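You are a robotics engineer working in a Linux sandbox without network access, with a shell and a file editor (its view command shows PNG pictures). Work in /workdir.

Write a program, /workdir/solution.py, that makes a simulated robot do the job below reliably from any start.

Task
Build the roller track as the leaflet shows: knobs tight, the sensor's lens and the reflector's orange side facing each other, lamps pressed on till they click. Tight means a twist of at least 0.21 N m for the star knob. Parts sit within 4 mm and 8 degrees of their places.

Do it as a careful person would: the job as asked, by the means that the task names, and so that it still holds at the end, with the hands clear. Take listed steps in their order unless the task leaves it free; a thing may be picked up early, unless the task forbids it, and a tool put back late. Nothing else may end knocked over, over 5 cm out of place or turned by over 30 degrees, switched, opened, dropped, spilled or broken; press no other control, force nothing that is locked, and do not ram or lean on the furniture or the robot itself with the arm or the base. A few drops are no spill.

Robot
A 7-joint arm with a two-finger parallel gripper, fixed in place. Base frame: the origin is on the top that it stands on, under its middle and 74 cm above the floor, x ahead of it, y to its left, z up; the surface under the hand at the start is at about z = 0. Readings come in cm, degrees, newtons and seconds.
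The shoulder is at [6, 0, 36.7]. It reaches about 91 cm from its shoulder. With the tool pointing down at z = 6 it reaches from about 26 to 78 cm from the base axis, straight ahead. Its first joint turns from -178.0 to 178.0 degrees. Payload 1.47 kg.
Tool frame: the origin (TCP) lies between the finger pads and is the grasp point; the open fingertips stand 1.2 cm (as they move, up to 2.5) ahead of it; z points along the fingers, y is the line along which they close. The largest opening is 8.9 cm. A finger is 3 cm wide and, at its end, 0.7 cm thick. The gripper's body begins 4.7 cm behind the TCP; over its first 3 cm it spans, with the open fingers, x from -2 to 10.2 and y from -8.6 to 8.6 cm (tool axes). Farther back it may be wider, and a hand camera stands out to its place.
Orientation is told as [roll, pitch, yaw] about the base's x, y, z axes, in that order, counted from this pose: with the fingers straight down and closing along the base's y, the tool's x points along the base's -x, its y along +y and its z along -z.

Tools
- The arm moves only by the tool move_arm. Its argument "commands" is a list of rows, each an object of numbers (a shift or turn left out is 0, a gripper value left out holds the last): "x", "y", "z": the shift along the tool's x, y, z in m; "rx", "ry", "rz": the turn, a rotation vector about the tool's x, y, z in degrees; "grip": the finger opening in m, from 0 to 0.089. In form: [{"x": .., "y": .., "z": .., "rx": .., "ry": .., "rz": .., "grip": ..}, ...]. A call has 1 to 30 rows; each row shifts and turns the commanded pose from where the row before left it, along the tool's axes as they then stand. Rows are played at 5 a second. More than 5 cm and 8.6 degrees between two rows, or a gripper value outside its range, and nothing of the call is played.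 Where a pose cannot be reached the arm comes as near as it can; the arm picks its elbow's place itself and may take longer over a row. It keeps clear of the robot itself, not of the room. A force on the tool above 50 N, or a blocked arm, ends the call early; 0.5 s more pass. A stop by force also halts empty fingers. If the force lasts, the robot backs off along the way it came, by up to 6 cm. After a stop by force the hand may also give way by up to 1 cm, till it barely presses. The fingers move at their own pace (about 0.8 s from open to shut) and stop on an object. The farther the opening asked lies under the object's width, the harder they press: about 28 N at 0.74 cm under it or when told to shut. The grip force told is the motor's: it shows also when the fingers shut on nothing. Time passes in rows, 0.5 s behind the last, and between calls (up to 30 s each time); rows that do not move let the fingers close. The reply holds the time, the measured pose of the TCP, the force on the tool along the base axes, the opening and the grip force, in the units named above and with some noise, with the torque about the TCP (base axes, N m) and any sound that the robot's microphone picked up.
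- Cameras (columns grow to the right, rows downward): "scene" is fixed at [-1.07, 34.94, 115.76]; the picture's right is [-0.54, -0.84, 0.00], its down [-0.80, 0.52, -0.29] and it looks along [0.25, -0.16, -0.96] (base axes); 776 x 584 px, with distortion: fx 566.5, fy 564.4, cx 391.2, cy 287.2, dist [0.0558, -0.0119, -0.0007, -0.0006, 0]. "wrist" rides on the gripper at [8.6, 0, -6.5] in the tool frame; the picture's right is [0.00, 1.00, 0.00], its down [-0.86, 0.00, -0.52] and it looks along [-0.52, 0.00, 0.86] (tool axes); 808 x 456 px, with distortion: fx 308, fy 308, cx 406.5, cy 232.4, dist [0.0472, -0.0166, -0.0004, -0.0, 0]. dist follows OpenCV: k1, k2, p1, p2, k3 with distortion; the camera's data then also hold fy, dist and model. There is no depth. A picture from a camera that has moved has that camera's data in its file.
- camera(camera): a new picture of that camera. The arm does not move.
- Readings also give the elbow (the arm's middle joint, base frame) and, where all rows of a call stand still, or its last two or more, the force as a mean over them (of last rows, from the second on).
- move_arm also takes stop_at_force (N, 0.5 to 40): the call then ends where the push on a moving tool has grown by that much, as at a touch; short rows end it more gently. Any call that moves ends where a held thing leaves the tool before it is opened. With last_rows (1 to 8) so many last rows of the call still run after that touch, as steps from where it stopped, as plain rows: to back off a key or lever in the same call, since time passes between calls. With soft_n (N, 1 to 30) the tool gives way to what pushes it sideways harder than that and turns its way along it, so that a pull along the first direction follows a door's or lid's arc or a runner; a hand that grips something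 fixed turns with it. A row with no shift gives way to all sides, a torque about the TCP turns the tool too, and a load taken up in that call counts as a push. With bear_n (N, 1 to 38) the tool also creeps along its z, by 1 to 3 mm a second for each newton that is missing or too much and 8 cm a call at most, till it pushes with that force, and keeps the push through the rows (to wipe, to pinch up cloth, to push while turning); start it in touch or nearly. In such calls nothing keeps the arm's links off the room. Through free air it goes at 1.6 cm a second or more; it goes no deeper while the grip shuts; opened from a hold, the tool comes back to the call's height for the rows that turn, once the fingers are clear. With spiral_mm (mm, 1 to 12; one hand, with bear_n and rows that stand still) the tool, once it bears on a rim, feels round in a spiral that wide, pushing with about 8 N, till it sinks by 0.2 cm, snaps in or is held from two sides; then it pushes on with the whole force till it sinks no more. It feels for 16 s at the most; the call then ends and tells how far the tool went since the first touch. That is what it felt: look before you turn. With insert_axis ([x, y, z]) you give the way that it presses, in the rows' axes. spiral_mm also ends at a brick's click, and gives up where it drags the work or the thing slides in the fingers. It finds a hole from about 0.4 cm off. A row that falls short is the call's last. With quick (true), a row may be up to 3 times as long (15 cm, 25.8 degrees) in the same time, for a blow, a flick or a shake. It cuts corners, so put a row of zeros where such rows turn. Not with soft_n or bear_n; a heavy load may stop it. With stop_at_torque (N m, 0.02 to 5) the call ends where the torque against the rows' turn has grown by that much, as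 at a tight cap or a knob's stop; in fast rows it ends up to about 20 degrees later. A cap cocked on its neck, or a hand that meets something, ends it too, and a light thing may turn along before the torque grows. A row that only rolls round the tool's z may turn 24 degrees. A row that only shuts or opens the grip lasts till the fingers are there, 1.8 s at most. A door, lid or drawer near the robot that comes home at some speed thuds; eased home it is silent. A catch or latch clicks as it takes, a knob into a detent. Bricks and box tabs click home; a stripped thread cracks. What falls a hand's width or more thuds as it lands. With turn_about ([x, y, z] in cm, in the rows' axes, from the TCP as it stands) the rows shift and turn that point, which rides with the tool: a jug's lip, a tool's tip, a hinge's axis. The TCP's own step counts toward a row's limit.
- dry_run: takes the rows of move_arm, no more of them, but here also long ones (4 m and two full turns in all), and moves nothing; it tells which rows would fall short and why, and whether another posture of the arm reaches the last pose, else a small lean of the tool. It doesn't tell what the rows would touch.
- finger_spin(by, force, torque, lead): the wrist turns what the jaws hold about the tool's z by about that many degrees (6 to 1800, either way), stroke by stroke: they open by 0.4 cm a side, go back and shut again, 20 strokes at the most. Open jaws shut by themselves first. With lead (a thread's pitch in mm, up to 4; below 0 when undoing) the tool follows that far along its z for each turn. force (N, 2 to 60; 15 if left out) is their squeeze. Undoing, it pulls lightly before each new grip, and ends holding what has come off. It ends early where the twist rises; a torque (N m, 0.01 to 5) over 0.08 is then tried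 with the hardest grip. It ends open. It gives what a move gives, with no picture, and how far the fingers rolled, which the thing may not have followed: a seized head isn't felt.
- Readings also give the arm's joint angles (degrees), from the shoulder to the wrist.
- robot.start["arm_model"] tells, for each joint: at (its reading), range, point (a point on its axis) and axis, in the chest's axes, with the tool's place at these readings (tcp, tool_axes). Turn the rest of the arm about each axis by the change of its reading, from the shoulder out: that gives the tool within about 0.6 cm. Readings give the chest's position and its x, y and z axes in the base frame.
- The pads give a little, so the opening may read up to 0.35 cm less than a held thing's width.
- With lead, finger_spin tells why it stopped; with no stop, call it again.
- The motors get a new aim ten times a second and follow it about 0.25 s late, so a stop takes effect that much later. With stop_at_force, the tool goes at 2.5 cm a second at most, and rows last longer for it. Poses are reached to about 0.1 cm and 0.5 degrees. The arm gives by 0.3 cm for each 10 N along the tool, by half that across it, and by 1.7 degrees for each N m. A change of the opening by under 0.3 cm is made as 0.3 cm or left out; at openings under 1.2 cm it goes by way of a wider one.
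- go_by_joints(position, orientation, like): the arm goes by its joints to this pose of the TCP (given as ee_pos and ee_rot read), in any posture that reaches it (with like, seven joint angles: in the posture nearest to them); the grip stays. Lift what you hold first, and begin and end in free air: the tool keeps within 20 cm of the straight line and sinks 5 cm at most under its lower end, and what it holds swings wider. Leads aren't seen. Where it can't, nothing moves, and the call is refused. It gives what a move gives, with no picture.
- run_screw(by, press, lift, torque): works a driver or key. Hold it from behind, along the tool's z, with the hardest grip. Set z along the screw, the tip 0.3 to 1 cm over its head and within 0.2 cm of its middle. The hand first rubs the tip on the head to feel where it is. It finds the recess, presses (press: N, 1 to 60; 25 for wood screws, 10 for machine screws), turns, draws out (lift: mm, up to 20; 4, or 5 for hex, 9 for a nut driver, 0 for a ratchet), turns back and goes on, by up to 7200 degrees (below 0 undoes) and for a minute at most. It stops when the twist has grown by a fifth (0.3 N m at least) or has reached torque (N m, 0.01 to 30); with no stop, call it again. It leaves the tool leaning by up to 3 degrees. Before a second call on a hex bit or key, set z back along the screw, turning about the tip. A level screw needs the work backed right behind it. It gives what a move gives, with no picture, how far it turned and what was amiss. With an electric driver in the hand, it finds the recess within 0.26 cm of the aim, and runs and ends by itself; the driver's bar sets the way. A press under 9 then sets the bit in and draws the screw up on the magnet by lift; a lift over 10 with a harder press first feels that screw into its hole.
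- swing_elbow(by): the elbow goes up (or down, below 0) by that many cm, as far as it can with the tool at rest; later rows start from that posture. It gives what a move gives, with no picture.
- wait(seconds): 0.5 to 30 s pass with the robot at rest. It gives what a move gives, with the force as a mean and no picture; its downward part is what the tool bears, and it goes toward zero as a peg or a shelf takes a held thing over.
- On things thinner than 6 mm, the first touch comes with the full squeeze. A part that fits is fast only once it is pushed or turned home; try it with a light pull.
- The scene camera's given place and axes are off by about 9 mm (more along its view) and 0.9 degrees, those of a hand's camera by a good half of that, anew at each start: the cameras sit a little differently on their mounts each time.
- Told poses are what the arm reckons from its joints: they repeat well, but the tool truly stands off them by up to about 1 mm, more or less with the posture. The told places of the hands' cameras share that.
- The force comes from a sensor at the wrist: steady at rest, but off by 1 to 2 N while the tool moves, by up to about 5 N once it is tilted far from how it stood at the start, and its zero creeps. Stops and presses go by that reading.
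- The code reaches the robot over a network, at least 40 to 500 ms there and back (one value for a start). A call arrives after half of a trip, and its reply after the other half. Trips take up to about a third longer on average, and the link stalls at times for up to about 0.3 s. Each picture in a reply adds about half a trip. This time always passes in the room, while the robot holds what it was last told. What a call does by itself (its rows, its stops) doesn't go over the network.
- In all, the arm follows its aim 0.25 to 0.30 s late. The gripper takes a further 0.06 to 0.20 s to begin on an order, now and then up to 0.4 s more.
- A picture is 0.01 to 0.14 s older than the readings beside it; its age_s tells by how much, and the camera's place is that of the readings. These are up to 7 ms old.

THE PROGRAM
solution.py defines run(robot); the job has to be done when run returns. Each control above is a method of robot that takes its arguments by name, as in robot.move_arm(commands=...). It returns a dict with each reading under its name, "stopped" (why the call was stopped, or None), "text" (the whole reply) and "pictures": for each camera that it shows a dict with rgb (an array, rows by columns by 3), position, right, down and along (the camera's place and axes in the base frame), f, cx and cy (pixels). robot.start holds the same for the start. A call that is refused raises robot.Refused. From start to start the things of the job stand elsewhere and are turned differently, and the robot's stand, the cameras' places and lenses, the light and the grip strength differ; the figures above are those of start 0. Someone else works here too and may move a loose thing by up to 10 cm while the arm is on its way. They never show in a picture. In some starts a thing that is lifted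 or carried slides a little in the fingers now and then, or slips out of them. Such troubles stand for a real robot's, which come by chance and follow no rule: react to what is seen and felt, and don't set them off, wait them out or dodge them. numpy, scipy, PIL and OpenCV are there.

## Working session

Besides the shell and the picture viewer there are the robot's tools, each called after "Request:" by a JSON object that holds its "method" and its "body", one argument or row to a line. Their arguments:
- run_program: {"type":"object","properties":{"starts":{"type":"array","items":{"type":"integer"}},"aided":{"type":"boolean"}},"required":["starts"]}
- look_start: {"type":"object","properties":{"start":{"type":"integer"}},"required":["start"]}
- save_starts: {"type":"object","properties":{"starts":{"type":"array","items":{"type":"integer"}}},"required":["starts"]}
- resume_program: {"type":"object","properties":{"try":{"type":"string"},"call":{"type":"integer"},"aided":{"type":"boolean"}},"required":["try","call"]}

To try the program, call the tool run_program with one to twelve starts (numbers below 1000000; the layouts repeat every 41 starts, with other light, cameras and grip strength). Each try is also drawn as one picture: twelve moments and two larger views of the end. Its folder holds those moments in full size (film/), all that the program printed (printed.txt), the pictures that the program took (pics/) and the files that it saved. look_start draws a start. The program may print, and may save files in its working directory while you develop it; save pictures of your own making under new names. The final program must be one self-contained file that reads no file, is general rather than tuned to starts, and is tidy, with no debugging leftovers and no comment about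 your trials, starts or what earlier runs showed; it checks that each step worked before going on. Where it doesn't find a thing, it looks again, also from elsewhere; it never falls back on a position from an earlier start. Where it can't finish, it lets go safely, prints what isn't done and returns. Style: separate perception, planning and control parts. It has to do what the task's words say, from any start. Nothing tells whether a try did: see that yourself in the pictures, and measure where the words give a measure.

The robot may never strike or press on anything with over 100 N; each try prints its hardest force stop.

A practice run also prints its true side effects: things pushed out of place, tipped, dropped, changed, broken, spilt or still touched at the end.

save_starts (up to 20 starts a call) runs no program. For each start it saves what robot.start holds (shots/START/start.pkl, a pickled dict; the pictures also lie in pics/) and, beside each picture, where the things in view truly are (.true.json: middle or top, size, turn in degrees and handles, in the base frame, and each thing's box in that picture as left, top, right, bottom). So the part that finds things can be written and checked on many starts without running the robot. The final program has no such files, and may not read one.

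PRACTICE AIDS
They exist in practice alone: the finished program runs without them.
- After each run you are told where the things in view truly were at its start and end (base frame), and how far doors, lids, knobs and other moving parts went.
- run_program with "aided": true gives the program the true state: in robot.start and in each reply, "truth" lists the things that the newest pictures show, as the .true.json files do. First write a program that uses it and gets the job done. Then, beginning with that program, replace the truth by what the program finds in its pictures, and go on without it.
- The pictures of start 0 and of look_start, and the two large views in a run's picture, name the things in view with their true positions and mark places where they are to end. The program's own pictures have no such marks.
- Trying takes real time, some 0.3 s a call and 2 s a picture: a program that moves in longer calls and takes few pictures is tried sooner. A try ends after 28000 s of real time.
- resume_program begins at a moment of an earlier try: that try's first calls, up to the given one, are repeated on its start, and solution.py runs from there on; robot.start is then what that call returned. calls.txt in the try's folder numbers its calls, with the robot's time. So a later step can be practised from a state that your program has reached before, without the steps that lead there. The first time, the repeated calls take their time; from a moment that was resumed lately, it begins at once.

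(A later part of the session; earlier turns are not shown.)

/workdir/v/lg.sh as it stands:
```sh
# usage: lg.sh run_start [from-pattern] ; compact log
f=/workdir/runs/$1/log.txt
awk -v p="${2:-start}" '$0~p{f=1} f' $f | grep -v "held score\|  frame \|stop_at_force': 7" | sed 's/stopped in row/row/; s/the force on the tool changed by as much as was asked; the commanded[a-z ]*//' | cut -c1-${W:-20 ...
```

```bash
cd /workdir && W=230 bash v/lg.sh 034_start13 "FAULT" | head -50; echo ======; W=230 bash v/lg.sh 034_start18 "ADVANCE star knob 1" | grep -v finger_spin | head -120
```

```text
   605 #302    FAULT injected guide rail [  6.47 -11.25  31.81]
   607 #303        move_arm {} [  6.48 -11.24  31.8 ] w 2.28 F [-0.6, -0.2, 0.1] None ['heard: thud'] [] 
   610 #305  SETBACK the guide rail slipped out of the fingers []
   611 #306   look_again ['guide rail'] [  6.48 -11.24   2.  ]
   628 #317    search 4 views cpu 19.94 [('guide rail', [31.6, -17.3, 6.9], -0.85, 0.68)]  []
   628 #317    DISPLACED ['end stop']
   628 #317    search 4 views cpu 5.78 [] MISSING ['end stop']
   628 #317    search 4 views cpu 17.4 [] MISSING ['end stop']
   628 #317  ADVANCE end stop
   628 #317   MOVE SHOVE top=False guide rail at [ 31.6 -17.3   6.9] by [-0.5  3.   0. ] lean 44 cost 4.9
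   664 #321    refit approach guide rail score 0.0 moved [0.11 0.84] 
   664 #321  SETBACK the guide rail is not where it was [('guide rail', array([ 31.6, -17.3,   6.9]))]
   664 #321   look_again ['guide rail'] [ 31.57 -17.31   6.94]
   679 #331    search 3 views cpu 6.81 [('guide rail', [16.2, -18.9, 8.4], 0.04, 0.48), ('end stop', [-0.1, -18.7, 6.5], 1.0, 0.55)]  []
   679 #331    search 3 views cpu 7.39 [('guide rail', [10.2, -19.0, 8.8], -0.71, 0.8), ('end stop', [1.7, -15.0, 2.3], -0.5, 0.69)]  []
   679 #331  ADVANCE end stop
   679 #331   MOVE guide rail at [ 10.2 -19.    8.8] -> [ 12. -28.   2.] lean 46,46 cost 4.3,9.5,10.4 op 2.1,1.4 ways 2
   702 #336    refit approach guide rail score 0.87 moved [0.26 0.47] err [-0.27 -0.12  0.31]
   708 #338    grasped w 0.28
   729 #349    lowered, above 0.13
   734 #352    refit leave guide rail score 0.1 moved [0.1  0.99] err [0.27 1.25 0.87]
   734 #352  SETBACK the guide rail does not sit as it should [('guide rail', array([ 12. , -27.1,   2.1]))]
   734 #352   look_again ['guide rail'] [ 12.04 -27.09   2.07]
   753 #365    search 5 views cpu 2.23 [('guide rail', [11.8, -28.4, 1.2], 1.0, 0.94)]  []
   753 #365  ADVANCE end stop
   753 #365   MOVE guide rail at [ 11.8 -28.4   1.2] -> [ 15. -31.   0.] lean 0,0 cost 0.3,0.4,0.6 op 2.1,2.1 ways 2
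   792 #371    refit approach guide rail score 0.94 moved [0.03 0.11] err [ 0.01 -0.02 -0.01]
   798 #373    grasped w 0.28
   813 #382    lowered, above 0.05
   819 #385    refit leave guide rail score 0.94 moved [0.04 0.16] err [-0.01 -0.03 -0.  ]
   819 #385  ADVANCE end stop
   819 #385   MOVE guide rail at [ 15.  -30.    1.2] -> [ 15. -31.   0.] lean 0,0 cost 0.3,0.4,0.4 op 2.1,2.1 ways 2
   851 #388    refit approach guide rail score 0.94 moved [0.02 0.06] err [ 0.   -0.04  0.  ]
   858 #390    grasped w 0.28
   872 #399    lowered, above 0.01
   878 #402    refit leave guide rail score 0.95 moved [0.07 0.16] err [ 0.05  0.02 -0.01]
   878 #402  ADVANCE end stop
   878 #402   MOVE guide rail at [ 14.9 -30.    1.2] -> [ 15. -31.   0.] lean 0,0 cost 0.3,0.4,0.4 op 2.1,2.1 ways 2
   910 #405    refit approach guide rail score 0.95 moved [0.01 0.07] err [ 0.04  0.02 -0.01]
   917 #407    grasped w 0.28
   932 #416    lowered, above 0.03
   937 #419    refit leave guide rail score 0.92 moved [0.07 0.19] err [ 0.05 -0.01 -0.  ]
   937 #419  ADVANCE end stop
   937 #419   MOVE guide rail at [ 15.  -30.1   1.2] -> [ 15. -31.   0.] lean 0,0 cost 0.3,0.4,0.4 op 2.1,2.1 ways 2
   969 #422    refit approach guide rail score 0.89 moved [0.01 0.08] err [ 0.05 -0.   -0.  ]
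   976 #424    grasped w 0.28
   991 #433    lowered, above 0.03
   996 #436    refit leave guide rail score 0.94 moved [0.03 0.15] err [ 0.03  0.02 -0.  ]
   996 #436  ADVANCE end stop
   996 #436   MOVE guide rail at [ 15.  -30.    1.2] -> [ 15. -31.   0.] lean 0,0 cost 0.3,0.4,0.4 op 2.1,2.1 ways 2
======
   644 #339  ADVANCE star knob 1
   644 #339   MOVE star knob at [-33.  -50.9   1.9] -> star knob 1 lean 0,0 cost 0.3,0.0,0.0 op 4.8,4.8 ways 2
   655 #346    refit approach star knob score 0.6 moved [0.02 0.14] err [-0.05 -0.03 -0.06]
   655 #346    refit strays reflector score 0.21 moved [0.09 0.6 ] err [-0.02  0.03  0.  ]
   661 #348    grasped w 3.04
   681 #360    lowered, above 0.7
   868 #366    refit leave star knob score 0.51 moved [0.07 0.11] err [ 0.04 -0.08  0.04]
   868 #366  ADVANCE star knob 2
   868 #366   MOVE star knob at [ -5.8 -41.1   2.7] -> [ 15. -30.   0.] lean 41,50 cost 3.5,5.2,6.4 op 4.8,4.8 ways 2
   875 #370    refit approach star knob score 0.53 moved [0.17 0.42] err [ 0.16 -0.18 -0.02]
   881 #372    grasped w 2.96
   900 #382    lowered, above -0.2
   906 #385    refit leave star knob score 0.7 moved [0.16 0.1 ] err [-0.11  0.02 -0.06]
   906 #385  ADVANCE star knob 2
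   906 #385   MOVE star knob at [ 14.8 -30.    1.9] -> star knob 2 lean 0,0 cost 0.3,0.0,0.0 op 4.8,4.8 ways 2
   913 #390    refit approach star knob score 0.71 moved [0.21 0.06] err [ 0.01 -0.15 -0.06]
   919 #392    grasped w 3.0
   933 #401    lowered, above 0.69
  1088 #407    refit leave star knob score 0.37 moved [0.19 0.04] err [-0.15 -0.03  0.04]
  1088 #407  ADVANCE star knob 3
  1088 #407   MOVE star knob at [-22.2 -36.9   2.7] -> [-33. -51.  -0.] lean 50,40 cost 0.5,6.6,3.4 op 4.8,4.8 ways 2
  1091 #410    refit approach star knob score 0.63 moved [0.38 0.69] err [-0.04  0.01 -0.02]
  1098 #412    grasped w 2.92
  1117 #424    lowered, above -0.1
  1123 #427    refit leave star knob score 0.71 moved [0.45 0.05] err [-0.03  0.01 -0.07]
  1123 #427  ADVANCE star knob 3
  1123 #427   MOVE star knob at [-33.  -51.5   1.9] -> star knob 3 lean 0,0 cost 0.3,0.0,0.4 op 4.8,4.8 ways 2
  1126 #430    refit approach star knob score 0.66 moved [0.01 0.08] err [-0.04  0.   -0.07]
  1132 #432    grasped w 2.92
  1151 #444    lowered, above 0.8
  1252 #451    refit leave star knob score 0.24 moved [0.22 0.18] err [ 0.22  0.07 -0.36]
  1252 #451  SETBACK the star knob does not sit as it should [('star knob', array([-9.8, 15.3,  8.4]))]
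  1252 #451   look_again ['star knob'] [-9.8  15.29  8.44]
  1296 #462  SETBACK the camera did not get to where it can see []
  1296 #462  ADVANCE star knob 3
  1296 #462   MOVE star knob at [-9.8 15.3  8.4] -> star knob 3 lean 0,0 cost 0.3,0.4,0.4 op 4.8,4.8 ways 2
  1300 #465    refit approach star knob score 0.34 moved [0.29 0.06] 
  1300 #465  SETBACK the star knob is not where it was [('star knob', array([-9.8, 15.3,  8.4]))]
  1300 #465   look_again ['star knob'] [-9.8  15.29  8.44]
  1310 #474    search 4 views cpu 0.51 [('star knob', [-10.0, 15.2, 8.6], 1.0, 0.64)]  []
  1310 #474  ADVANCE star knob 3
  1310 #474   MOVE star knob at [-10.   15.2   8.6] -> star knob 3 lean 1,1 cost 0.3,0.4,0.4 op 4.8,4.8 ways 2
  1314 #477    refit approach star knob score 0.48 moved [0.03 0.12] 
  1321 #479    grasped w 2.96
  1322 #480    lowered, above 0.03
  1413 #485    refit leave star knob score 0.41 moved [0.04 0.05] err [0.   0.02 0.04]
  1413 #485  ADVANCE star knob 4
  1413 #485   MOVE star knob at [ -0.2 -54.4   1.5] -> [ 15. -30.   0.] lean 50,40 cost 0.5,5.5,3.4 op 4.8,4.8 ways 2
  1422 #492    refit approach star knob score 0.7 moved [0.04 1.6 ] err [ 0.03 -0.07 -0.02]
  1429 #494    grasped w 3.04
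  1449 #507    lowered, above 0.05
  1455 #510    refit leave star knob score 0.53 moved [0.01 0.08] err [ 0.06 -0.1  -0.06]
  1455 #510  ADVANCE star knob 4
  1455 #510   MOVE star knob at [ 15.  -30.    1.9] -> star knob 4 lean 0,0 cost 0.3,0.9,1.2 op 4.8,4.8 ways 2
  1467 #518    refit approach star knob score 0.71 moved [0.12 0.04] err [-0.05 -0.16 -0.06]
  1473 #520    grasped w 3.0
  1491 #532    lowered, above 0.66
  1651 #538    refit leave star knob score 0.52 moved [0.03 0.07] err [ 0.07 -0.04  0.04]
  1651 #538  ADVANCE reflector
  1651 #538   MOVE reflector at [-23.6 -41.7   4. ] -> reflector lean 0,0 cost 0.0,0.5,0.0 op 5.0,5.0 ways 2
  1661 #544    refit approach reflector score 0.69 moved [0.04 1.29] err [ 0.01 -0.02  0.  ]
  1668 #546    grasped w 3.2
  1676 #549    FAULT injected reflector [ 11.81 -12.69  20.97]
  1678 #550        move_arm {} [ 11.81 -12.58  20.97] w 5.2 F [0.4, -0.6, -0.2] None ['heard: thud'] [] 
  1681 #552  SETBACK the reflector slipped out of the fingers []
  1683 #553   look_again ['reflector'] [ 11.81 -12.59   1.99]
  1699 #565    search 5 views cpu 20.54 [] MISSING ['reflector']
  1699 #565    search 5 views cpu 9.56 [('reflector', [16.0, -8.4, 0.6], -0.0, 0.47)]  []
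  1699 #565  ADVANCE reflector
  1699 #565   MOVE SHOVE top=True reflector at [16.  -8.4  0.6] by [0.9 2.9 0. ] lean 0 cost 3.2
  1735 #569    refit approach reflector score 0.15 moved [0.01 0.33] 
  1735 #569  SETBACK the reflector is not where it was [('reflector', array([16. , -8.4,  0.6]))]
  1735 #569   look_again ['reflector'] [15.96 -8.35  0.57]
  1752 #582    search 5 views cpu 11.68 [('reflector', [16.0, -8.4, 0.6], 0.0, 0.44)]  []
  1752 #582    search 5 views cpu 2.02 [('reflector', [14.6, -13.0, 0.9], 0.06, 0.6)]  []
  1752 #582  ADVANCE reflector
  1752 #582   MOVE SHOVE top=False reflector at [ 14.6 -13.    0.9] by [0.9 2.9 0. ] lean 20 cost 6.3
  1790 #587    refit approach reflector score 0.55 moved [0.21 1.44] err [ 0.15 -0.29  0.32]
  1802 #590   look_again ['reflector'] [ 15.6  -10.35   0.91]
  1818 #602    search 5 views cpu 0.92 [('reflector', [15.4, -10.3, 0.6], -0.0, 0.75)]  []
  1818 #602  ADVANCE reflector
  1818 #602   planned False cpu 33.75
  1818 #602  SURVEY
  1877 #631    search 12 views cpu 1.7 [('green lamp', [-11.4, -55.3, 2.0], 1.0, 0.81), ('sensor', [12.9, -50.9, 4.0], 1.0, 0.76), ('red lamp', [18.7, -52.2, 1.8], 1.0, 0.82), ('reflector', [15.5, -10.2, 0.6], -0.0, 0.81)]  []
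  1877 #631    search 12 views cpu 0.69 []  []
  1877 #631  ADVANCE reflector
  1877 #631   planned False cpu 33.16
  1877 #631  SURVEY
  1943 #661    search 12 views cpu 1.38 [('green lamp', [-11.4, -55.3, 2.0], 1.0, 0.86), ('sensor', [12.9, -50.8, 4.0], 1.0, 0.83), ('red lamp', [18.7, -52.2, 1.8], 1.0, 0.83), ('reflector', [15.5, -10.2, 0.6], 0.0, 0.81)]  []
  1943 #661    search 12 views cpu 0.7 []  []
  1943 #661  ADVANCE reflector
  1943 #661   planned False cpu 33.76
  1943 #661  SURVEY
  2006 #690    search 12 views cpu 1.65 [('green lamp', [-11.4, -55.3, 2.0], 1.0, 0.73), ('sensor', [12.9, -50.8, 4.0], 1.0, 0.84), ('red lamp', [18.8, -52.2, 1.8], 1.0, 0.85), ('reflector', [15.5, -10.2, 0.6], 0.0, 0.84)]  []
  2006 #690    search 12 views cpu 0.72 []  []
  2006 #690  ADVANCE reflector
  2006 #690   planned False cpu 34.47
  2006 #690  SURVEY
  2074 #722    search 12 views cpu 1.37 [('green lamp', [-11.4, -55.3, 2.0], 1.0, 0.82), ('sensor', [12.9, -50.8, 4.0], 1.0, 0.8), ('red lamp', [18.7, -52.2, 1.8], 1.0, 0.79), ('reflector', [15.5, -10.2, 0.6], 0.0, 0.82)]  []
  2074 #722    search 12 views cpu 0.65 []  []
  2074 #722  ADVANCE reflector
  2074 #722   planned False cpu 35.33
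  2074 #722  SURVEY
  2139 #751    search 12 views cpu 1.65 [('green lamp', [-11.4, -55.3, 2.0], 1.0, 0.83), ('sensor', [12.9, -50.9, 4.0], 1.0, 0.76), ('red lamp', [18.7, -52.2, 1.8], 1.0, 0.85), ('reflector', [15.5, -10.2, 0.6], 0.0, 0.82)]  []
  2139 #751    search 12 views cpu 0.74 []  []
  2139 #751  ADVANCE reflector
  2139 #751   planned False cpu 34.57
  2139 #751  SURVEY
  2205 #781    search 12 views cpu 1.5 [('green lamp', [-11.4, -55.3, 2.0], 1.0, 0.87), ('sensor', [12.8, -50.8, 4.0], 1.0, 0.82), ('red lamp', [18.7, -52.2, 1.8], 1.0, 0.81), ('reflector', [15.5, -10.2, 0.6], 0.0, 0.81)]  []
  2205 #781    search 12 views cpu 0.66 []  []
  2205 #781  ADVANCE reflector
  2205 #781   planned False cpu 36.29
  2205 #781  SURVEY
  2266 #810    search 12 views cpu 1.54 [('green lamp', [-11.4, -55.3, 2.0], 1.0, 0.74), ('sensor', [12.9, -50.9, 4.0], 1.0, 0.84), ('red lamp', [18.8, -52.2, 1.8], 1.0, 0.84), ('reflector', [15.5, -10.2, 0.6], 0.0, 0.84)]  []
  2266 #810    search 12 views cpu 0.82 []  []
  2266 #810  ADVANCE reflector
  2266 #810   planned False cpu 34.59
  2266 #810  SURVEY
  2334 #842    search 12 views cpu 1.47 [('green lamp', [-11.4, -55.3, 2.0], 1.0, 0.84), ('sensor', [12.9, -50.8, 4.0], 1.0, 0.83), ('red lamp', [18.8, -52.2, 1.8], 1.0, 0.8), ('reflector', [15.5, -10.2, 0.6], 0.0, 0.83)]  []
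  2334 #842    search 12 views cpu 0.57 []  []
```

```bash
cd /workdir && sed -n 150,300p src/d_vision.py; sed -n 95,256p src/b_geometry.py
```

```text
        return seen & self.telling[paint][cells], self.likeness(paint, pixels)


class Contour:
    """The edges of a solid that a view should show, and where the picture has them."""

    def __init__(self, solid, view, others=None, gap=4.0, fingers=None):
        self.view = view
        scale = length(solid.centre - view.eye).mean() / view.focal[0]
        points, tangents = solid.outline(view.eye, gap * scale)
        keep = view.shows(view.project(points))
        points, tangents = points[keep], tangents[keep]
        rays = unit(points - view.eye)
        depth = length(points - view.eye)
        across = np.cross(rays, tangents)
        fingers = view.fingers() if fingers is None else fingers
        scene = union([solid, fingers] + ([] if others is None else [others]))
        keep = (solid.cast(view.eye, rays)[0] > depth - 0.06) & (length(across) > 0.25)
        keep &= scene[len(solid):].cast(view.eye, rays)[0] > depth - 0.5
        points, tangents, rays, depth, across = (a[keep] for a in (points, tangents, rays, depth, unit(across)))
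        sides = []
        for sign in (-1, 1):
            beside = unit(rays + sign * across * 1.6 / view.focal[0])
            far, piece, normal = scene.cast(view.eye, beside)
            hit = view.eye + beside * np.minimum(far, 1e3)[:, None]
            sides.append((piece, normal, hit, np.where(piece < 0, PLAIN, scene.paint[piece])))
        (piece_a, normal_a, hit_a, paint_a), (piece_b, normal_b, hit_b, paint_b) = sides
        own = np.stack([(piece >= 0) & (piece < len(solid)) for piece in (piece_a, piece_b)], 1)
        on_finger = np.stack([(piece >= len(solid)) & (piece < len(solid) + len(fingers))
                              for piece in (piece_a, piece_b)], 1).any(1)
        crease = ((normal_a * normal_b).sum(1) < 0.8) | (np.abs(((hit_a - hit_b) * normal_a).sum(1)) > 0.25)
        border = (paint_a != paint_b) | ~own.all(1)
        keep = own.any(1) & (border | crease) & ~(on_finger & (paint_a == paint_b))
        self.points, self.border, self.own = points[keep], border[keep], own[keep]
        self.paints = np.stack([paint_a, paint_b], 1)[keep]
        self.pixels = view.project(self.points)
        self.along = unit(view.project(self.points + 0.01 * tangents[keep]) - self.pixels)
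        self.normal = self.along[:, ::-1] * (1, -1)
        toward = view.project(self.points + 0.01 * across[keep]) - self.pixels
        self.normal *= np.sign((self.normal * toward).sum(1))[:, None]
        self.slope = np.stack([((view.project(self.points + 0.01 * axis) - self.pixels) * self.normal).sum(1) * 100
                               for axis in np.eye(3)], 1)

    def search(self, reach):
        """Offsets (pixels, along the normals) of the best edges within reach, and their quality."""
        if not len(self.points):
            return np.zeros(0), np.zeros(0)
        steps = np.arange(-np.ceil(reach) - 3, np.ceil(reach) + 4)
        line = self.pixels[:, None] + steps[:, None] * self.normal[:, None]
        colour = np.mean([sample(self.view.image(), line + aside * self.along[:, None])
                          for aside in (-1.5, 0, 1.5)], 0)
        change = colour[:, 2:] - colour[:, :-2]
        light = change.mean(2, keepdims=True)
        size = np.sqrt(light[..., 0] ** 2 + 1.5 * ((change - light) ** 2).sum(2))
        before, here, after = size[:, 1:-3], size[:, 2:-2], size[:, 3:-1]
        strength = here / (colour[:, 3:-3].mean(2) + 0.15)
        quality = np.where((here >= before) & (here > after), ramp(strength, 0.04, 0.2) + 0.3 * np.minimum(strength, 1), 0)
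        for paint in np.unique(self.paints):
            if paint < METAL:
                rows = (self.paints == paint).any(1)
                like = self.view.likeness(paint, line[rows])
                for side, seen in enumerate((like[:, 1:-5], like[:, 5:-1])):
                    expected = (self.paints[rows, side] == paint)[:, None]
                    mine = self.own[rows, side][:, None]
                    quality[rows] *= np.where(expected, np.where(mine, 0.1 + 0.9 * seen, 0.6 + 0.4 * seen),
                                              1 - (0.4 if paint in (PAPER, BLACK, WHITE) else 0.75) * seen)
        best = (quality * np.exp(-(steps[3:-3] / reach) ** 2)).argmax(1)
        pick = np.arange(len(best)), best
        fine = 0.5 * (before[pick] - after[pick]) / (before[pick] - 2 * here[pick] + after[pick] - 1e-6)
        return steps[3:-3][best] + np.clip(fine, -0.5, 0.5), np.minimum(quality[pick], 1)

    def rows(self, origin):
        """How the edges move along their normals when the solid is nudged about origin."""
        return np.c_[self.slope, np.cross(self.points - origin, self.slope)]


def robust_step(rows, offsets, weights, scale, stiffness, pull):
    """The step that best explains the offsets, held to pull by the stiffness matrix."""
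    step = np.zeros(rows.shape[1])
    for widen in (2.0, 1.3, 1.0, 1.0):
        weight = weights / (1 + ((offsets - rows @ step) / (scale * widen)) ** 2) ** 2 / (4 * scale) ** 2
        normal = rows.T @ (rows * weight[:, None]) + stiffness
        step = np.linalg.solve(normal, rows.T @ (weight * offsets) + stiffness @ pull)
    return step, normal


def stiffness_of(shift, turn, axes=np.eye(3)):
    """Stiffness that lets a pose stray by about shift (cm) and turn (degrees) along the axes."""
    matrix = np.zeros((6, 6))
    matrix[:3, :3] = axes / (np.ones(3) * shift) ** 2 @ axes.T
    matrix[3:, 3:] = axes / np.radians(np.ones(3) * turn) ** 2 @ axes.T
    return matrix


def fit(shape, start, views, others, stiffness, reaches=(10, 6, 4, 2.5, 2), gap=4.0, pivot=None, anchor=None):
    """Moves a shape from start onto its edges; gives the pose and the share of its border found."""
    middle = pose(shape.centre.mean(0) if pivot is None else pivot)
    here, anchor = start @ middle, (start if anchor is None else anchor) @ middle
    shape = shape.at(inverse(middle))
    found = 0.0
    for reach in reaches:
        contours = [Contour(shape.at(here), view, others, gap) for view in views]
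        if sum(len(contour.points) for contour in contours) < 8:
            return start, 0.0
        rows = np.concatenate([contour.rows(here[:3, 3]) for contour in contours])
        border = np.concatenate([contour.border for contour in contours])
        offsets, quality = map(np.concatenate, zip(*(contour.search(reach) for contour in contours)))
        step, _ = robust_step(rows, offsets, quality * np.where(border, 1, 0.4), max(0.6, reach / 3), stiffness,
                              difference(here, anchor))
        here = nudged(here, step)
        found = (border * ramp(quality, 0.05, 0.4) * ramp(np.abs(offsets - rows @ step), 1.8, 0.8)).sum() / (border.sum() + 4)
    return here @ inverse(middle), found


def calibrate(frame, views, camera, reaches=(22, 16, 11, 8, 5, 4, 3, 2, 2)):
    """Finds the frame's pose and the camera's true seat together, from views of the frame."""
    count = len(views)
    stiffness = np.zeros((12 + 6 * count,) * 2)
    stiffness[:6, :6] = stiffness_of((5, 5, 0.05), (0.03, 0.03, 10))
    stiffness[6:12, 6:12] = stiffness_of(0.6, 1.0)
    for reach in reaches:
        rows, offsets, weights = [], [], []
        for i, view in enumerate(views):
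            contour = Contour(FRAME.at(frame), view, gap=5.0)
            offset, quality = contour.search(reach)
            block = np.zeros((len(offset), len(stiffness)))
            own = -contour.rows(view.eye)
            block[:, :6] = contour.rows(frame[:3, 3])
            block[:, 6:12] = np.c_[own[:, :3] @ view.told[:3, :3], own[:, 3:] @ view.told[:3, :3]]
            block[:, 12 + 6 * i:18 + 6 * i] = own
            stiffness[12 + 6 * i:18 + 6 * i, 12 + 6 * i:18 + 6 * i] = stiffness_of(0.05, 0.06)
            rows.append(block)
            offsets.append(offset)
            weights.append(quality * np.where(contour.border, 1, 0.3 if reach < 6 else 0))
        rows, offsets, weights = map(np.concatenate, (rows, offsets, weights))
        level = flat_pose(*frame[:2, 3], heading(frame[:3, 0]))
        pull = np.concatenate([difference(frame, level), difference(camera.mount, np.eye(4))]
                              + [-view.slack for view in views])
        step, _ = robust_step(rows, offsets, weights, max(0.5, reach / 3), stiffness, pull)
        frame, camera.mount = nudged(frame, step[:6]), nudged(camera.mount, step[6:12])
        camera.calibrated = camera.calibrated or reach < 5
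        for i, view in enumerate(views):
            view.slack = view.slack + step[12 + 6 * i:18 + 6 * i]
            view.update()
    return frame, (weights * (np.abs(offsets - rows @ step) < 1)).sum() / (weights.sum() + 1e-6)

def aligning(a, b):
    """The smallest rotation that takes direction a to direction b."""
    axis = np.cross(a, b)
    return Rotation.from_rotvec(unit(axis) * np.arctan2(length(axis), a @ b)).as_matrix()


class Solid:
    """A union of painted boxes and cylinders; a cylinder's axis is its own z."""

    def __init__(self, round_, centre, axes, half, paint):
        self.round, self.centre, self.axes, self.half, self.paint = round_, centre, axes, half, paint

    def fields(self):
        return self.round, self.centre, self.axes, self.half, self.paint

    def __len__(self):
        return len(self.round)

    def __add__(self, other):
        return union([self, other])

    def __getitem__(self, which):
        return Solid(*(field[which] for field in self.fields()))

    def at(self, matrix):
        return Solid(self.round, apply(matrix, self.centre), matrix[:3, :3] @ self.axes, self.half, self.paint)

    def bounds(self):
        """Lower and upper corners of a box along the axes around each piece."""
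        boxy = np.einsum('nij,nj->ni', np.abs(self.axes), self.half)
        along = np.abs(self.axes[:, :, 2])
        rounded = along * self.half[:, 2:] + np.sqrt(np.clip(1 - along ** 2, 0, 1)) * self.half[:, :1]
        reach = np.where(self.round[:, None], rounded, boxy)
        return self.centre - reach, self.centre + reach

    def distance(self, points, limit=3.0):
        """Signed distance of each point from the surface, capped at limit (one or one a point)."""
        flat = points.reshape(-1, 3)
        result = np.broadcast_to(limit, points.shape[:-1]).astype(float).ravel()
        low, high = self.bounds
        margin = result.max()
        close = ((low - margin < flat.max(0)) & (high + margin > flat.min(0))).all(1)
        for i in np.nonzero(close)[0]:
            near = np.nonzero(((flat > low[i] - margin) & (flat < high[i] + margin)).all(1))[0]
            local = np.abs((flat[near] - self.centre[i]) @ self.axes[i])
            if self.round[i]:
                out = np.c_[np.hypot(local[:, 0], local[:, 1]), local[:, 2]] - self.half[i, 1:]
            else:
                out = local - self.half[i]
            gap = np.sqrt((np.maximum(out, 0) ** 2).sum(1)) + np.minimum(out.max(1), 0)
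            result[near] = np.minimum(result[near], gap)
        return result.reshape(points.shape[:-1])

    def cast(self, eye, rays):
        """Where unit rays from eye first hit: depth (inf if not), piece (-1 if not), normal."""
        depth, piece, normal = np.full(len(rays), np.inf), np.full(len(rays), -1), np.zeros_like(rays)
        offset = self.centre - eye
        reach = (self.half ** 2).sum(1)
        span = (offset ** 2).sum(1)
        along = offset @ rays.T
        i, k = np.nonzero((span < reach)[:, None] | ((along > 0) & ((span - reach)[:, None] < along ** 2)))
        if not len(i):
            return depth, piece, normal
        start = -np.einsum('ni,nij->nj', offset, self.axes)[i]
        way = np.einsum('ni,nij->nj', rays[k], self.axes[i])
        way[np.abs(way) < 1e-9] = 1e-9
        middle, spread = -start / way, self.half[i] / np.abs(way)
        enter, leave = middle - spread, middle + spread
        tube = self.round[i]
        a = (way[tube, :2] ** 2).sum(1)
        b = (start[tube, :2] * way[tube, :2]).sum(1) / a
        root = b * b - ((start[tube, :2] ** 2).sum(1) - self.half[i[tube], 0] ** 2) / a
        root = np.sign(root) * np.sqrt(np.abs(root))
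        enter[tube, :2], leave[tube, :2] = (-b - root)[:, None], (-b + root)[:, None]
        first = enter.max(1)
        hits = np.nonzero((first < leave.min(1)) & (first > 0))[0]
        hits = hits[np.argsort(first[hits], kind='stable')]
        hits = hits[np.unique(k[hits], return_index=True)[1]]
        face = enter[hits].argmax(1)
        local = -np.eye(3)[face] * np.sign(way[hits])
        side = tube[hits] & (face < 2)
        local[side] = unit((start[hits] + first[hits, None] * way[hits])[side] * (1, 1, 0))
        depth[k[hits]], piece[k[hits]] = first[hits], i[hits]
        normal[k[hits]] = np.einsum('nij,nj->ni', self.axes[i[hits]], local)
        return depth, piece, normal

    def outline(self, eye, spacing):
        """Points and tangents on all edges, and on the cylinders' flanks as seen from eye."""
        points, tangents = [], []
        for tube, centre, axes, half in zip(self.round, self.centre, self.axes, self.half):
            if tube:
                count = int(max(8, 2 * np.pi * half[0] / spacing))
                ring = spin(2, np.arange(count) * 360 / count)
                local = [ring[:, :, 0] * half[0] + end * half[2] * Z for end in (-1, 1)]
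                way = [ring[:, :, 1]] * 2
                seen_from = (eye - centre) @ axes
                spread = np.degrees(np.arccos(min(1, half[0] / (np.hypot(*seen_from[:2]) + 1e-9))))
                steps = spaced(half[2], spacing)[:, None] * Z
                for side in (-1, 1):
                    local.append(spin(2, heading(seen_from) + side * spread)[:, 0] * half[0] + steps)
                    way.append(np.broadcast_to(Z, steps.shape))
            else:
                local, way = [], []
                for axis in range(3):
                    steps = spaced(half[axis], spacing)[:, None] * np.eye(3)[axis]
                    corners = np.roll([(0, 1, 1), (0, 1, -1), (0, -1, 1), (0, -1, -1)], axis, 1) * half
                    local.append((corners[:, None] + steps).reshape(-1, 3))
                    way.append(np.broadcast_to(np.eye(3)[axis], local[-1].shape))
            points.append(np.concatenate(local) @ axes.T + centre)
            tangents.append(np.concatenate(way) @ axes.T)
        return np.concatenate(points), np.concatenate(tangents)

    def skin(self, spacing):
        """Points on the outer surface, with their normals and paints."""
        points, normals, paints = [], [], []
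        for tube, centre, axes, half, paint in zip(*self.fields()):
            local, out = [], []
            steps = [np.linspace(-h, h, int(np.ceil(2 * h / spacing)) + 1) for h in half]
            if tube:
                count = int(max(8, 2 * np.pi * half[0] / spacing))
                ring = spin(2, np.arange(count) * 360 / count)[:, :, 0]
                local.append((ring * half[0] + steps[2][:, None, None] * Z).reshape(-1, 3))
                out.append(np.tile(ring, (len(steps[2]), 1)))
            for axis in ((2,) if tube else range(3)):
                for side in (-1, 1):
                    grid = [[side * half[i]] if i == axis else steps[i] for i in range(3)]
                    face = np.stack(np.meshgrid(*grid), -1).reshape(-1, 3)
                    local.append(face[np.hypot(face[:, 0], face[:, 1]) < half[0]] if tube else face)
                    out.append(np.broadcast_to(side * np.eye(3)[axis], local[-1].shape))
            points.append(np.concatenate(local) @ axes.T + centre)
            normals.append(np.concatenate(out) @ axes.T)
            paints.append(np.full(len(points[-1]), paint))
        points, normals, paints = map(np.concatenate, (points, normals, paints))
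        outer = self.distance(points + 0.02 * normals) > 0.01
        return points[outer], normals[outer], paints[outer]


def spaced(half, spacing):
    count = int(max(1, round(2 * half / spacing)))
    return ((np.arange(count) + 0.5) / count * 2 - 1) * half


def union(solids):
    return Solid(*(np.concatenate(field) for field in zip(*(solid.fields() for solid in solids))))


def box(xs, ys, zs, paint):
    ends = np.array([xs, ys, zs], float)
    half = np.abs(ends[:, 1] - ends[:, 0]) / 2
    return Solid(np.array([False]), ends.mean(1)[None], np.eye(3)[None], half[None], np.array([paint]))


def rod(radius, zs, paint, at=(0, 0)):
    centre = np.array([[at[0], at[1], np.mean(zs)]], float)
    half = np.array([[radius, radius, abs(zs[1] - zs[0]) / 2]])
    return Solid(np.array([True]), centre, np.eye(3)[None], half, np.array([paint]))


def around(middle, half):
    return middle - half, middle + half
```

```bash
cd /workdir && awk '/ADVANCE end stop/{f=1} /ADVANCE far guide/{f=0} f' runs/034_start11/log.txt | cut -c1-215 | sed 's/stopped in row/row/; s/the force on the tool changed by as much as was asked; the commanded[a-z ]*//' | grep -v "held score" | head -90
```

```text
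   581 #300  ADVANCE end stop
   581 #300   MOVE end stop at [19.4 34.5  4.3] -> end stop lean 0,0 cost 0.0,0.2,0.5 op 2.2,2.2 ways 2
   588 #305    refit approach end stop score 0.9 moved [0.06 0.08] err [0.04 0.06 0.  ]
   595 #307    grasped w 0.39
   604 #312    frame [ 0.02 -0.04 -0.01] [-0.01  0.    0.01]
   607 #314    frame [ 0.02 -0.02  0.  ] [-0.    0.01  0.02]
   609 #316    frame [ 0.02 -0.04  0.01] [ 0.01  0.01 -0.01]
   613 #318        move_arm {'stop_at_force': 7} [  0.2  -18.48  11.18] w 0.39 F [0.0, 0.0, -0.2] row 7: [] [] 
   613 #318    lowered, above 3.55
   619 #319        move_arm {'bear_n': 10, 'spiral_mm': 4} [  0.07 -18.77   7.97] w 0.39 F [0.3, -0.1, -0.3] row 2: it sank and bears again, or is held from two sides; the commanded pose i [] [] ion: [0.0
   623 #321    frame [ 0.02 -0.02 -0.01] [-0.01 -0.01 -0.  ]
   626 #323    frame [ 0.   -0.02  0.  ] [-0.    0.    0.02]
   628 #325    frame [ 0.02 -0.01  0.  ] [ 0.    0.01 -0.01]
   632 #327        move_arm {'stop_at_force': 7} [  0.17 -18.44  11.12] w 0.39 F [-0.5, 0.3, 0.9] row 5: [] [] 
   632 #327    lowered, above 3.66
   641 #328        move_arm {'bear_n': 10, 'spiral_mm': 4} [  0.19 -18.69   7.81] w 0.39 F [0.1, 0.3, 1.1] row 2: it sank and bears again, or is held from two sides; the commanded pose i [] [] ion: [0.02,
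   646 #330    frame [ 0.04 -0.07  0.01] [0.   0.01 0.02]
   648 #332    frame [ 0.02 -0.03  0.  ] [-0.    0.    0.02]
   651 #334    frame [ 0.02 -0.03 -0.01] [-0.    0.01 -0.  ]
   656 #336        move_arm {'stop_at_force': 7} [ -0.   -18.54   9.53] w 0.39 F [0.0, -3.8, -0.5] row 13: [] [] 
   656 #336    lowered, above 2.33
   662 #337        move_arm {'bear_n': 10, 'spiral_mm': 4} [  0.1  -18.88   8.23] w 0.39 F [-1.4, 0.4, -1.1] row 2: it sank and bears again, or is held from two sides; the commanded pose i [] [] ion: [0.0
   666 #338  SETBACK the end stop does not go in []
   666 #338   set_down
   681 #347        move_arm {'stop_at_force': 7} [17.17 34.56  6.42] w 0.39 F [0.5, 0.6, 0.7] row 5: [] [] 
   686 #349  SETBACK the end stop was left where the hand was [('end stop', array([17.6, 34.5,  5.9]))]
   686 #349   look_again ['end stop'] [17.6  34.47  5.92]
   702 #361    search 5 views cpu 0.63 [('end stop', [19.3, 34.7, 4.3], 1.0, 0.69)]  []
   702 #361  ADVANCE end stop
   702 #361   MOVE end stop at [19.3 34.7  4.3] -> end stop lean 25,25 cost 0.0,1.6,2.3 op 2.2,2.2 ways 2
   709 #365    refit approach end stop score 0.99 moved [0.05 0.53] err [0.14 0.05 0.03]
   716 #367    grasped w 0.39
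   729 #374    frame [-0.04 -0.07 -0.  ] [-0.    0.01 -0.02]
   732 #376    frame [-0.05 -0.07  0.01] [-0.    0.03 -0.  ]
   734 #378    frame [-0.02 -0.01  0.  ] [ 0.    0.01 -0.  ]
   737 #380        move_arm {'stop_at_force': 7} [ -0.24 -18.42  11.09] w 0.39 F [-0.8, 1.1, 1.3] row 5: [] [] 
   737 #380    lowered, above 3.62
   746 #381        move_arm {'bear_n': 10, 'spiral_mm': 4} [ -0.21 -18.67   7.92] w 0.39 F [0.0, 0.5, 1.2] row 2: it sank and bears again, or is held from two sides; the commanded pose i [] [] ion: [0.02,
   751 #383    frame [-0.03 -0.07  0.01] [ 0.    0.01 -0.  ]
   754 #385    frame [-0.02 -0.03 -0.  ] [ 0.    0.01 -0.  ]
   756 #387    frame [-0.   -0.02  0.  ] [0.01 0.01 0.01]
   761 #389        move_arm {'stop_at_force': 7} [ -0.48 -18.51   9.54] w 0.39 F [-0.1, -2.2, -0.1] row 15: [] [] 
   761 #389    lowered, above 2.31
   775 #390        move_arm {'bear_n': 10, 'spiral_mm': 4} [ -0.34 -18.83   7.75] w 0.39 F [-0.1, 0.3, 0.8] row 2: it sank and bears again, or is held from two sides; the commanded pose i [] [] ion: [0.02
   780 #392    frame [-0.05 -0.08 -0.01] [-0.    0.03 -0.04]
   783 #394    frame [-0.01 -0.03  0.  ] [0.01 0.01 0.  ]
   786 #396    frame [-0.02  0.    0.  ] [0.01 0.01 0.01]
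   790 #398        move_arm {'stop_at_force': 7} [ -0.59 -18.56  10.05] w 0.39 F [-0.7, -2.5, -1.4] row 10: [] [] 
   790 #398    lowered, above 2.98
   793 #399        move_arm {'bear_n': 10, 'spiral_mm': 4} [ -0.59 -18.7    9.24] w 0.39 F [-0.8, -0.8, 1.1] row 2: it sank and bears again, or is held from two sides; the commanded pose i [] [] ion: [0.0
   797 #400  SETBACK the end stop does not go in []
   797 #400   set_down
   816 #413        move_arm {'stop_at_force': 7} [17.13 34.06  6.53] w 0.39 F [-1.2, 1.5, 1.6] row 6: [] [] 
   816 #413    lowered, above 0.21
   822 #416    refit leave end stop score 0.59 moved [0.09 0.11] err [-0.07  0.14  0.19]
   822 #416  SETBACK the end stop was left where the hand was [('end stop', array([17.6, 34.3,  5.6]))]
   822 #416   look_again ['end stop'] [17.61 34.3   5.58]
   838 #428    search 5 views cpu 0.46 [('end stop', [17.7, 34.2, 5.5], 0.86, 0.71)]  []
   838 #428  ADVANCE end stop
   838 #428   MOVE end stop at [17.7 34.2  5.5] -> end stop lean 39,25 cost 0.0,6.6,2.2 op 2.2,2.2 ways 2
   846 #432    refit approach end stop score 0.67 moved [0.05 0.11] err [ 0.07 -0.02  0.06]
   852 #434    grasped w 0.39
   863 #440    frame [ 0.03  0.01 -0.01] [-0.   -0.01 -0.  ]
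   866 #442    frame [0.   0.01 0.01] [0.02 0.01 0.01]
   868 #444    frame [-0.01  0.01 -0.01] [ 0.   -0.    0.01]
   876 #446        move_arm {'stop_at_force': 7} [  0.43 -18.56   7.89] w 0.39 F [-0.5, -1.2, 0.7] row 30: [] [] 
   876 #446    lowered, above 0.13
   882 #449    refit leave end stop score 0.53 moved [0.05 0.13] err [ 0.04 -0.04  0.  ]
   882 #449   look_again [] [ -0.01 -18.57   6.5 ]
   906 #464     REFUSED go_by_joints it found no way there; nothing moved [-27. -20. -37. 157. -74.  -8. -20.] [ -65.   -9.  -59.  159. -147.  -73.   24.] [ 16. -13.  31.]
   909 #466     REFUSED go_by_joints it found no way there; nothing moved [ -58.  -11.  -23.  146. -119.  -47.   33.] [ -65.   -9.  -59.  159. -147.  -73.   24.] [ 16. -13.  31.]
   913 #468     REFUSED go_by_joints it found no way there; nothing moved [ -61.   -6.  -58.  166. -128.  -86.   21.] [ -65.   -9.  -59.  159. -147.  -73.   24.] [ 16. -13.  31.]
   916 #469     REFUSED go_by_joints it found no way there; nothing moved [ -64.   -8.  -59.  161. -141.  -78.   23.] [ -65.   -9.  -59.  159. -147.  -73.   24.] [ 16. -13.  31.]
   938 #475     REFUSED go_by_joints it found no way there; nothing moved [-53. -11. -30. 145. -71.  -4. -16.] [ -65.   -9.  -59.  159. -147.  -73.   24.] [ 16. -13.  31.]
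   941 #476     REFUSED go_by_joints it found no way there; nothing moved [-62. -14. -55. 147. -88.  -7. -17.] [ -72.  -15.  -80.  149. -111.  -10.  -14.] [-21. -32.  24.]
   954 #478     REFUSED go_by_joints it found no way there; nothing moved [ -70.  -12.  -69.  155. -128.  -41.    4.] [ -65.   -9.  -59.  159. -147.  -73.   24.] [ 16. -13.  31.]
   957 #480     REFUSED go_by_joints it found no way there; nothing moved [ -82.  -16.  -47.  155. -139.  -61.   24.] [ -65.   -9.  -59.  159. -147.  -73.   24.] [ 16. -13.  31.]
   962 #481     REFUSED go_by_joints it found no way there; nothing moved [ -79.   -8.  -48.  159. -145.  -73.   22.] [ -65.   -9.  -59.  159. -147.  -73.   24.] [ 16. -13.  31.]
```

```bash
cd /workdir && awk '$1>=1150 && $1<=1415' runs/034_start18/log.txt | cut -c1-330; grep -n "" runs/034_start18/calls.txt | sed -n 445,462p | cut -c1-260
```

```text
  1151 #444        move_arm {'stop_at_force': 7} [-10.05  15.16  12.28] w 2.92 F [-0.6, 2.7, -1.4] stopped in row 7: the force on the tool changed by as much as was asked; the commanded pos [] [] 
  1151 #444    lowered, above 0.8
  1213 #445        finger_spin {'by': 1080, 'force': 20, 'torque': 0.3, 'lead': 1.25} [-9.99 15.21 11.97] w 4.44 F [0.4, -0.1, -0.2] None [] [] 
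  1246 #446        finger_spin {'by': 1080, 'force': 20, 'torque': 0.3, 'lead': 1.25} [-10.01  15.2   11.96] w 2.96 F [0.3, -0.8, 0.6] the arm has no room for the strokes [] [] 
  1248 #447        finger_spin {'by': 1080, 'force': 20, 'torque': 0.3, 'lead': 1.25} [-10.01  15.2   11.96] w 2.96 F [0.6, -0.5, -0.3] the wrist has no room to roll [] [] 
  1250 #448        finger_spin {'by': 1080, 'force': 20, 'torque': 0.3, 'lead': 1.25} [-10.01  15.2   11.96] w 2.96 F [0.6, -0.8, -0.6] the wrist has no room to roll [] [] 
  1252 #451    refit leave star knob score 0.24 moved [0.22 0.18] err [ 0.22  0.07 -0.36]
  1252 #451  SETBACK the star knob does not sit as it should [('star knob', array([-9.8, 15.3,  8.4]))]
  1252 #451   look_again ['star knob'] [-9.8  15.29  8.44]
  1296 #462  SETBACK the camera did not get to where it can see []
  1296 #462  ADVANCE star knob 3
  1296 #462   MOVE star knob at [-9.8 15.3  8.4] -> star knob 3 lean 0,0 cost 0.3,0.4,0.4 op 4.8,4.8 ways 2
  1300 #465    refit approach star knob score 0.34 moved [0.29 0.06] 
  1300 #465  SETBACK the star knob is not where it was [('star knob', array([-9.8, 15.3,  8.4]))]
  1300 #465   look_again ['star knob'] [-9.8  15.29  8.44]
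  1310 #474    search 4 views cpu 0.51 [('star knob', [-10.0, 15.2, 8.6], 1.0, 0.64)]  []
  1310 #474  ADVANCE star knob 3
  1310 #474   MOVE star knob at [-10.   15.2   8.6] -> star knob 3 lean 1,1 cost 0.3,0.4,0.4 op 4.8,4.8 ways 2
  1314 #477    refit approach star knob score 0.48 moved [0.03 0.12] 
  1321 #479    grasped w 2.96
  1322 #480        move_arm {'stop_at_force': 7} [-10.04  15.24  11.77] w 2.96 F [0.8, -0.8, 0.2] stopped in row 3: the force on the tool changed by as much as was asked; the commanded pos [] [] 
  1322 #480    lowered, above 0.03
  1386 #481        finger_spin {'by': 1080, 'force': 20, 'torque': 0.3, 'lead': 1.25} [-10.03  15.22  11.49] w 4.44 F [0.2, -0.3, -0.3] None [] [] 
  1408 #482        finger_spin {'by': 1080, 'force': 20, 'torque': 0.3, 'lead': 1.25} [-10.01  15.23  11.49] w 4.44 F [0.8, -0.4, -0.6] the twist at the wrist rose to the torque asked for [] [] 
  1413 #485    refit leave star knob score 0.41 moved [0.04 0.05] err [0.   0.02 0.04]
  1413 #485  ADVANCE star knob 4
  1413 #485   MOVE star knob at [ -0.2 -54.4   1.5] -> [ 15. -30.   0.] lean 50,40 cost 0.5,5.5,3.4 op 4.8,4.8 ways 2
445:445 1213.3 s finger_spin
446:446 1245.5 s finger_spin
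447:447 1247.6 s finger_spin
448:448 1249.7 s finger_spin
449:449 1251.0 s move_arm
450:450 1251.8 s move_arm
451:451 1251.9 s camera
452:452 1253.7 s move_arm
453:453 1260.7 s move_arm
454:454 1261.5 s move_arm
455:455 1275.2 s move_arm
456:456 1276.0 s move_arm
457:457 1289.2 s go_by_joints
458:458 1291.5 s go_by_joints
459:459 1293.8 s go_by_joints
460:460 1293.9 s camera
461:461 1296.2 s go_by_joints
462:462 1296.3 s camera
```

```bash
cd /workdir && awk '/ADVANCE end stop/{f=1} /ADVANCE far guide/{f=0} f' runs/034_start11/log.txt | cut -c1-170 | sed 's/stopped in row/row/; s/the force on the tool changed by as much as was asked; the commanded[a-z ]*//' | grep "held score\|lowered\|MOVE\|bear_n" | head -48; echo; for f in runs/03[1-4]_start*/log.txt runs/027*/log.txt; do echo -n "$(dirname $f | cut -c6-) "; awk '/MOVE end stop.*-> end stop/{f=1;printf "lean %s ", $(NF-6)} /ADVANCE far guide/{f=0} f&&/held score/{e=$0; sub(/.*err/,"",e)} f&&/lowered/{printf "above %s err%s | ", $NF, e}' $f | cut -c1-200; echo; done
```

```text
   581 #300   MOVE end stop at [19.4 34.5  4.3] -> end stop lean 0,0 cost 0.0,0.2,0.5 op 2.2,2.2 ways 2
   604 #312    held score 0.44 shift [-0.02  0.03 -0.18] turn [-0.12 -3.07  0.44] err [ 0.01 -0.03  0.21]
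   607 #314    held score 0.43 shift [-0.02  0.02  0.08] turn [-0.18 -0.04 -0.01] err [ 0.02 -0.07  0.11]
   609 #316    held score 0.88 shift [ 0.02  0.07 -0.28] turn [-1.24  0.02 -0.47] err [ 0.06 -0.21  0.41]
   613 #318    lowered, above 3.55
   619 #319        move_arm {'bear_n': 10, 'spiral_mm': 4} [  0.07 -18.77   7.97] w 0.39 F [0.3, -0.1, -0.3] row 2: it sank and bears again, or is held from tw
   623 #321    held score 0.81 shift [-0.17 -0.02 -0.13] turn [-0.35 -2.66  0.15] err [-0.18 -0.12  0.47]
   626 #323    held score 0.81 shift [ 0.01 -0.   -0.05] turn [-0.07 -0.    0.06] err [-0.22 -0.17  0.51]
   628 #325    held score 0.78 shift [0.02 0.   0.  ] turn [0.02 0.01 0.01] err [-0.22 -0.15  0.48]
   632 #327    lowered, above 3.66
   641 #328        move_arm {'bear_n': 10, 'spiral_mm': 4} [  0.19 -18.69   7.81] w 0.39 F [0.1, 0.3, 1.1] row 2: it sank and bears again, or is held from two 
   646 #330    held score 0.43 shift [ 0.01  0.01 -0.11] turn [0.17 0.   0.05] err [-0.07 -0.21  0.43]
   648 #332    held score 0.43 shift [-0.01 -0.   -0.07] turn [-0.03  0.   -0.  ] err [-0.07 -0.15  0.57]
   651 #334    held score 0.78 shift [ 0.03  0.01 -0.07] turn [-0.12  0.    0.03] err [-0.02 -0.14  0.61]
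   656 #336    lowered, above 2.33
   662 #337        move_arm {'bear_n': 10, 'spiral_mm': 4} [  0.1  -18.88   8.23] w 0.39 F [-1.4, 0.4, -1.1] row 2: it sank and bears again, or is held from tw
   673 #343    held score 0.74 shift [ 0.    0.01 -0.04] turn [ 0.03  0.   -0.08] err [-0.07 -0.07  0.63]
   676 #345    held score 0.41 shift [ 0.01 -0.   -0.02] turn [-0.05  0.    0.02] err [-0.09  0.01  0.63]
   702 #361   MOVE end stop at [19.3 34.7  4.3] -> end stop lean 25,25 cost 0.0,1.6,2.3 op 2.2,2.2 ways 2
   729 #374    held score 0.81 shift [ 0.07  0.06 -0.24] turn [-0.48  0.   -0.28] err [-0.11 -0.06  0.28]
   732 #376    held score 0.89 shift [ 0.01  0.01 -0.17] turn [-0.01  0.03 -0.2 ] err [-0.15 -0.06  0.43]
   734 #378    held score 0.86 shift [-0.01 -0.   -0.05] turn [-0.05  0.02  0.02] err [-0.22 -0.08  0.46]
   737 #380    lowered, above 3.62
   746 #381        move_arm {'bear_n': 10, 'spiral_mm': 4} [ -0.21 -18.67   7.92] w 0.39 F [0.0, 0.5, 1.2] row 2: it sank and bears again, or is held from two 
   751 #383    held score 0.81 shift [ 0.06  0.02 -0.07] turn [-0.41  0.01  0.17] err [-0.07 -0.13  0.49]
   754 #385    held score 0.8 shift [ 0.11  0.   -0.05] turn [ 0.02  0.01 -0.05] err [ 0.13 -0.13  0.64]
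   756 #387    held score 0.83 shift [ 0.1  -0.03 -0.03] turn [ 0.41  0.   -0.13] err [ 0.2  -0.06  0.69]
   761 #389    lowered, above 2.31
   775 #390        move_arm {'bear_n': 10, 'spiral_mm': 4} [ -0.34 -18.83   7.75] w 0.39 F [-0.1, 0.3, 0.8] row 2: it sank and bears again, or is held from two
   780 #392    held score 0.82 shift [ 0.06  0.   -0.08] turn [-0.27  0.02  0.21] err [ 0.25 -0.18  0.62]
   783 #394    held score 0.87 shift [ 0.04  0.   -0.01] turn [ 0.02  0.01 -0.03] err [ 0.2  -0.06  0.6 ]
   786 #396    held score 0.84 shift [ 0.03  0.01 -0.03] turn [ 0.25  0.01 -0.29] err [ 0.23 -0.08  0.65]
   790 #398    lowered, above 2.98
   793 #399        move_arm {'bear_n': 10, 'spiral_mm': 4} [ -0.59 -18.7    9.24] w 0.39 F [-0.8, -0.8, 1.1] row 2: it sank and bears again, or is held from tw
   807 #407    held score 0.86 shift [-0.05 -0.01  0.05] turn [0.05 7.65 0.04] err [-0.15  0.14  0.53]
   809 #409    held score 0.86 shift [-0.03 -0.    0.03] turn [0.03 0.02 0.02] err [-0.18  0.22  0.57]
   813 #411    held score 0.81 shift [-0.09 -0.    0.14] turn [-0.1   0.44  0.19] err [-0.09  0.2   0.38]
   816 #413    lowered, above 0.21
   838 #428   MOVE end stop at [17.7 34.2  5.5] -> end stop lean 39,25 cost 0.0,6.6,2.2 op 2.2,2.2 ways 2
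   863 #440    held score 0.73 shift [-0.06  0.01 -0.02] turn [ 0.21 -0.02  0.17] err [-0.08 -0.    0.06]
   866 #442    held score 0.7 shift [-0.01  0.   -0.01] turn [-0.   -0.01  0.01] err [-0.04 -0.05  0.1 ]
   868 #444    held score 0.7 shift [-0.01 -0.   -0.09] turn [ 0.02  0.02 -0.03] err [-0.02 -0.06  0.1 ]
   876 #446    lowered, above 0.13

031_start1 lean 0,0 above 0.02 err [ 0.04 -0.05  0.03] | 

031_start12 lean 12,12 above 0.06 err [ 0.04 -0.02  0.05] | 

031_start28 lean 0,0 above -0.09 err [-0.04 -0.05  0.2 ] | 

031_start4 lean 2,0 above 0.01 err [ 0.09 -0.1   0.01] | 

031_start6 lean 12,12 above 0.04 err [ 0.03  0.06 -0.02] | 

032_start19 
032_start2 lean 0,0 above 3.17 err [-0.11  0.05  0.04] | above 0.96 err [-0.01  0.02  0.13] | above 0.03 err [-0.05 -0.06  0.1 ] | above 0.13 err [0.03 0.03 0.09] | above 0.22 err [-0.05  0.01  0.14] | lean 3,0 

032_start22 lean 0,0 above 0.02 err [-0.09  0.01  0.1 ] | above 0.05 err [-0.07  0.02  0.04] | 

032_start7 lean 0,0 above 1.5 err [-0.01  0.02 -0.02] | above 1.74 err [-0.26 -0.04 -0.27] | 

033_start16 lean 0,0 above 0.03 err [-0.05 -0.07 -0.05] | above 0.04 err [-0.26  0.65  0.16] | 

033_start19 lean 0,0 above 3.43 err [-0.24 -0.12  0.31] | 

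033_start21 lean 0,0 above 3.29 err [ 0.05 -0.08  0.16] | 

033_start23 lean 0,0 above 0.14 err [-0.02  0.08  0.22] | 

033_start24 lean 0,0 above -0.06 err [-0.02 -0.05 -0.04] | 

033_start26 
033_start27 lean 0,0 above 0.11 err [0.04 0.09 0.18] | 

033_start5 lean 12,12 

034_start10 lean 0,0 above -0.23 err [ 0.04 -0.04 -0.25] | 

034_start11 lean 0,0 above 3.55 err [ 0.06 -0.21  0.41] | above 3.66 err [-0.22 -0.15  0.48] | above 2.33 err [-0.02 -0.14  0.61] | lean 25,25 above 3.62 err [-0.22 -0.08  0.46] | above 2.31 err [ 0.2  -0.06  0.6

034_start13 lean 0,0 above 0.05 err [ 0.05 -0.04  0.07] | 

034_start14 lean 0,0 above 0.02 err [ 0.11 -0.01  0.03] | 

034_start15 lean 25,25 above 2.22 err [-0.05  0.04  0.54] | 

034_start17 lean 0,0 above 0.05 err [0.02 0.04 0.05] | 

034_start18 lean 0,0 above -0.32 err [-0.01 -0.11 -0.34] | 

034_start8 
027_start0 lean 12,12 lean 12,12 above -0.14 err [ 0.01 -0.02 -0.21] | 

027_start1 lean 0,0 above 0.03 err [-0.02  0.    0.03] | 

027_start3 lean 0,0 above -0.01 err [ 0.11 -0.01 -0.05] | 

027_start9 lean 2,0 above 0.2 err [-0.08 -0.02  0.11] | 
```

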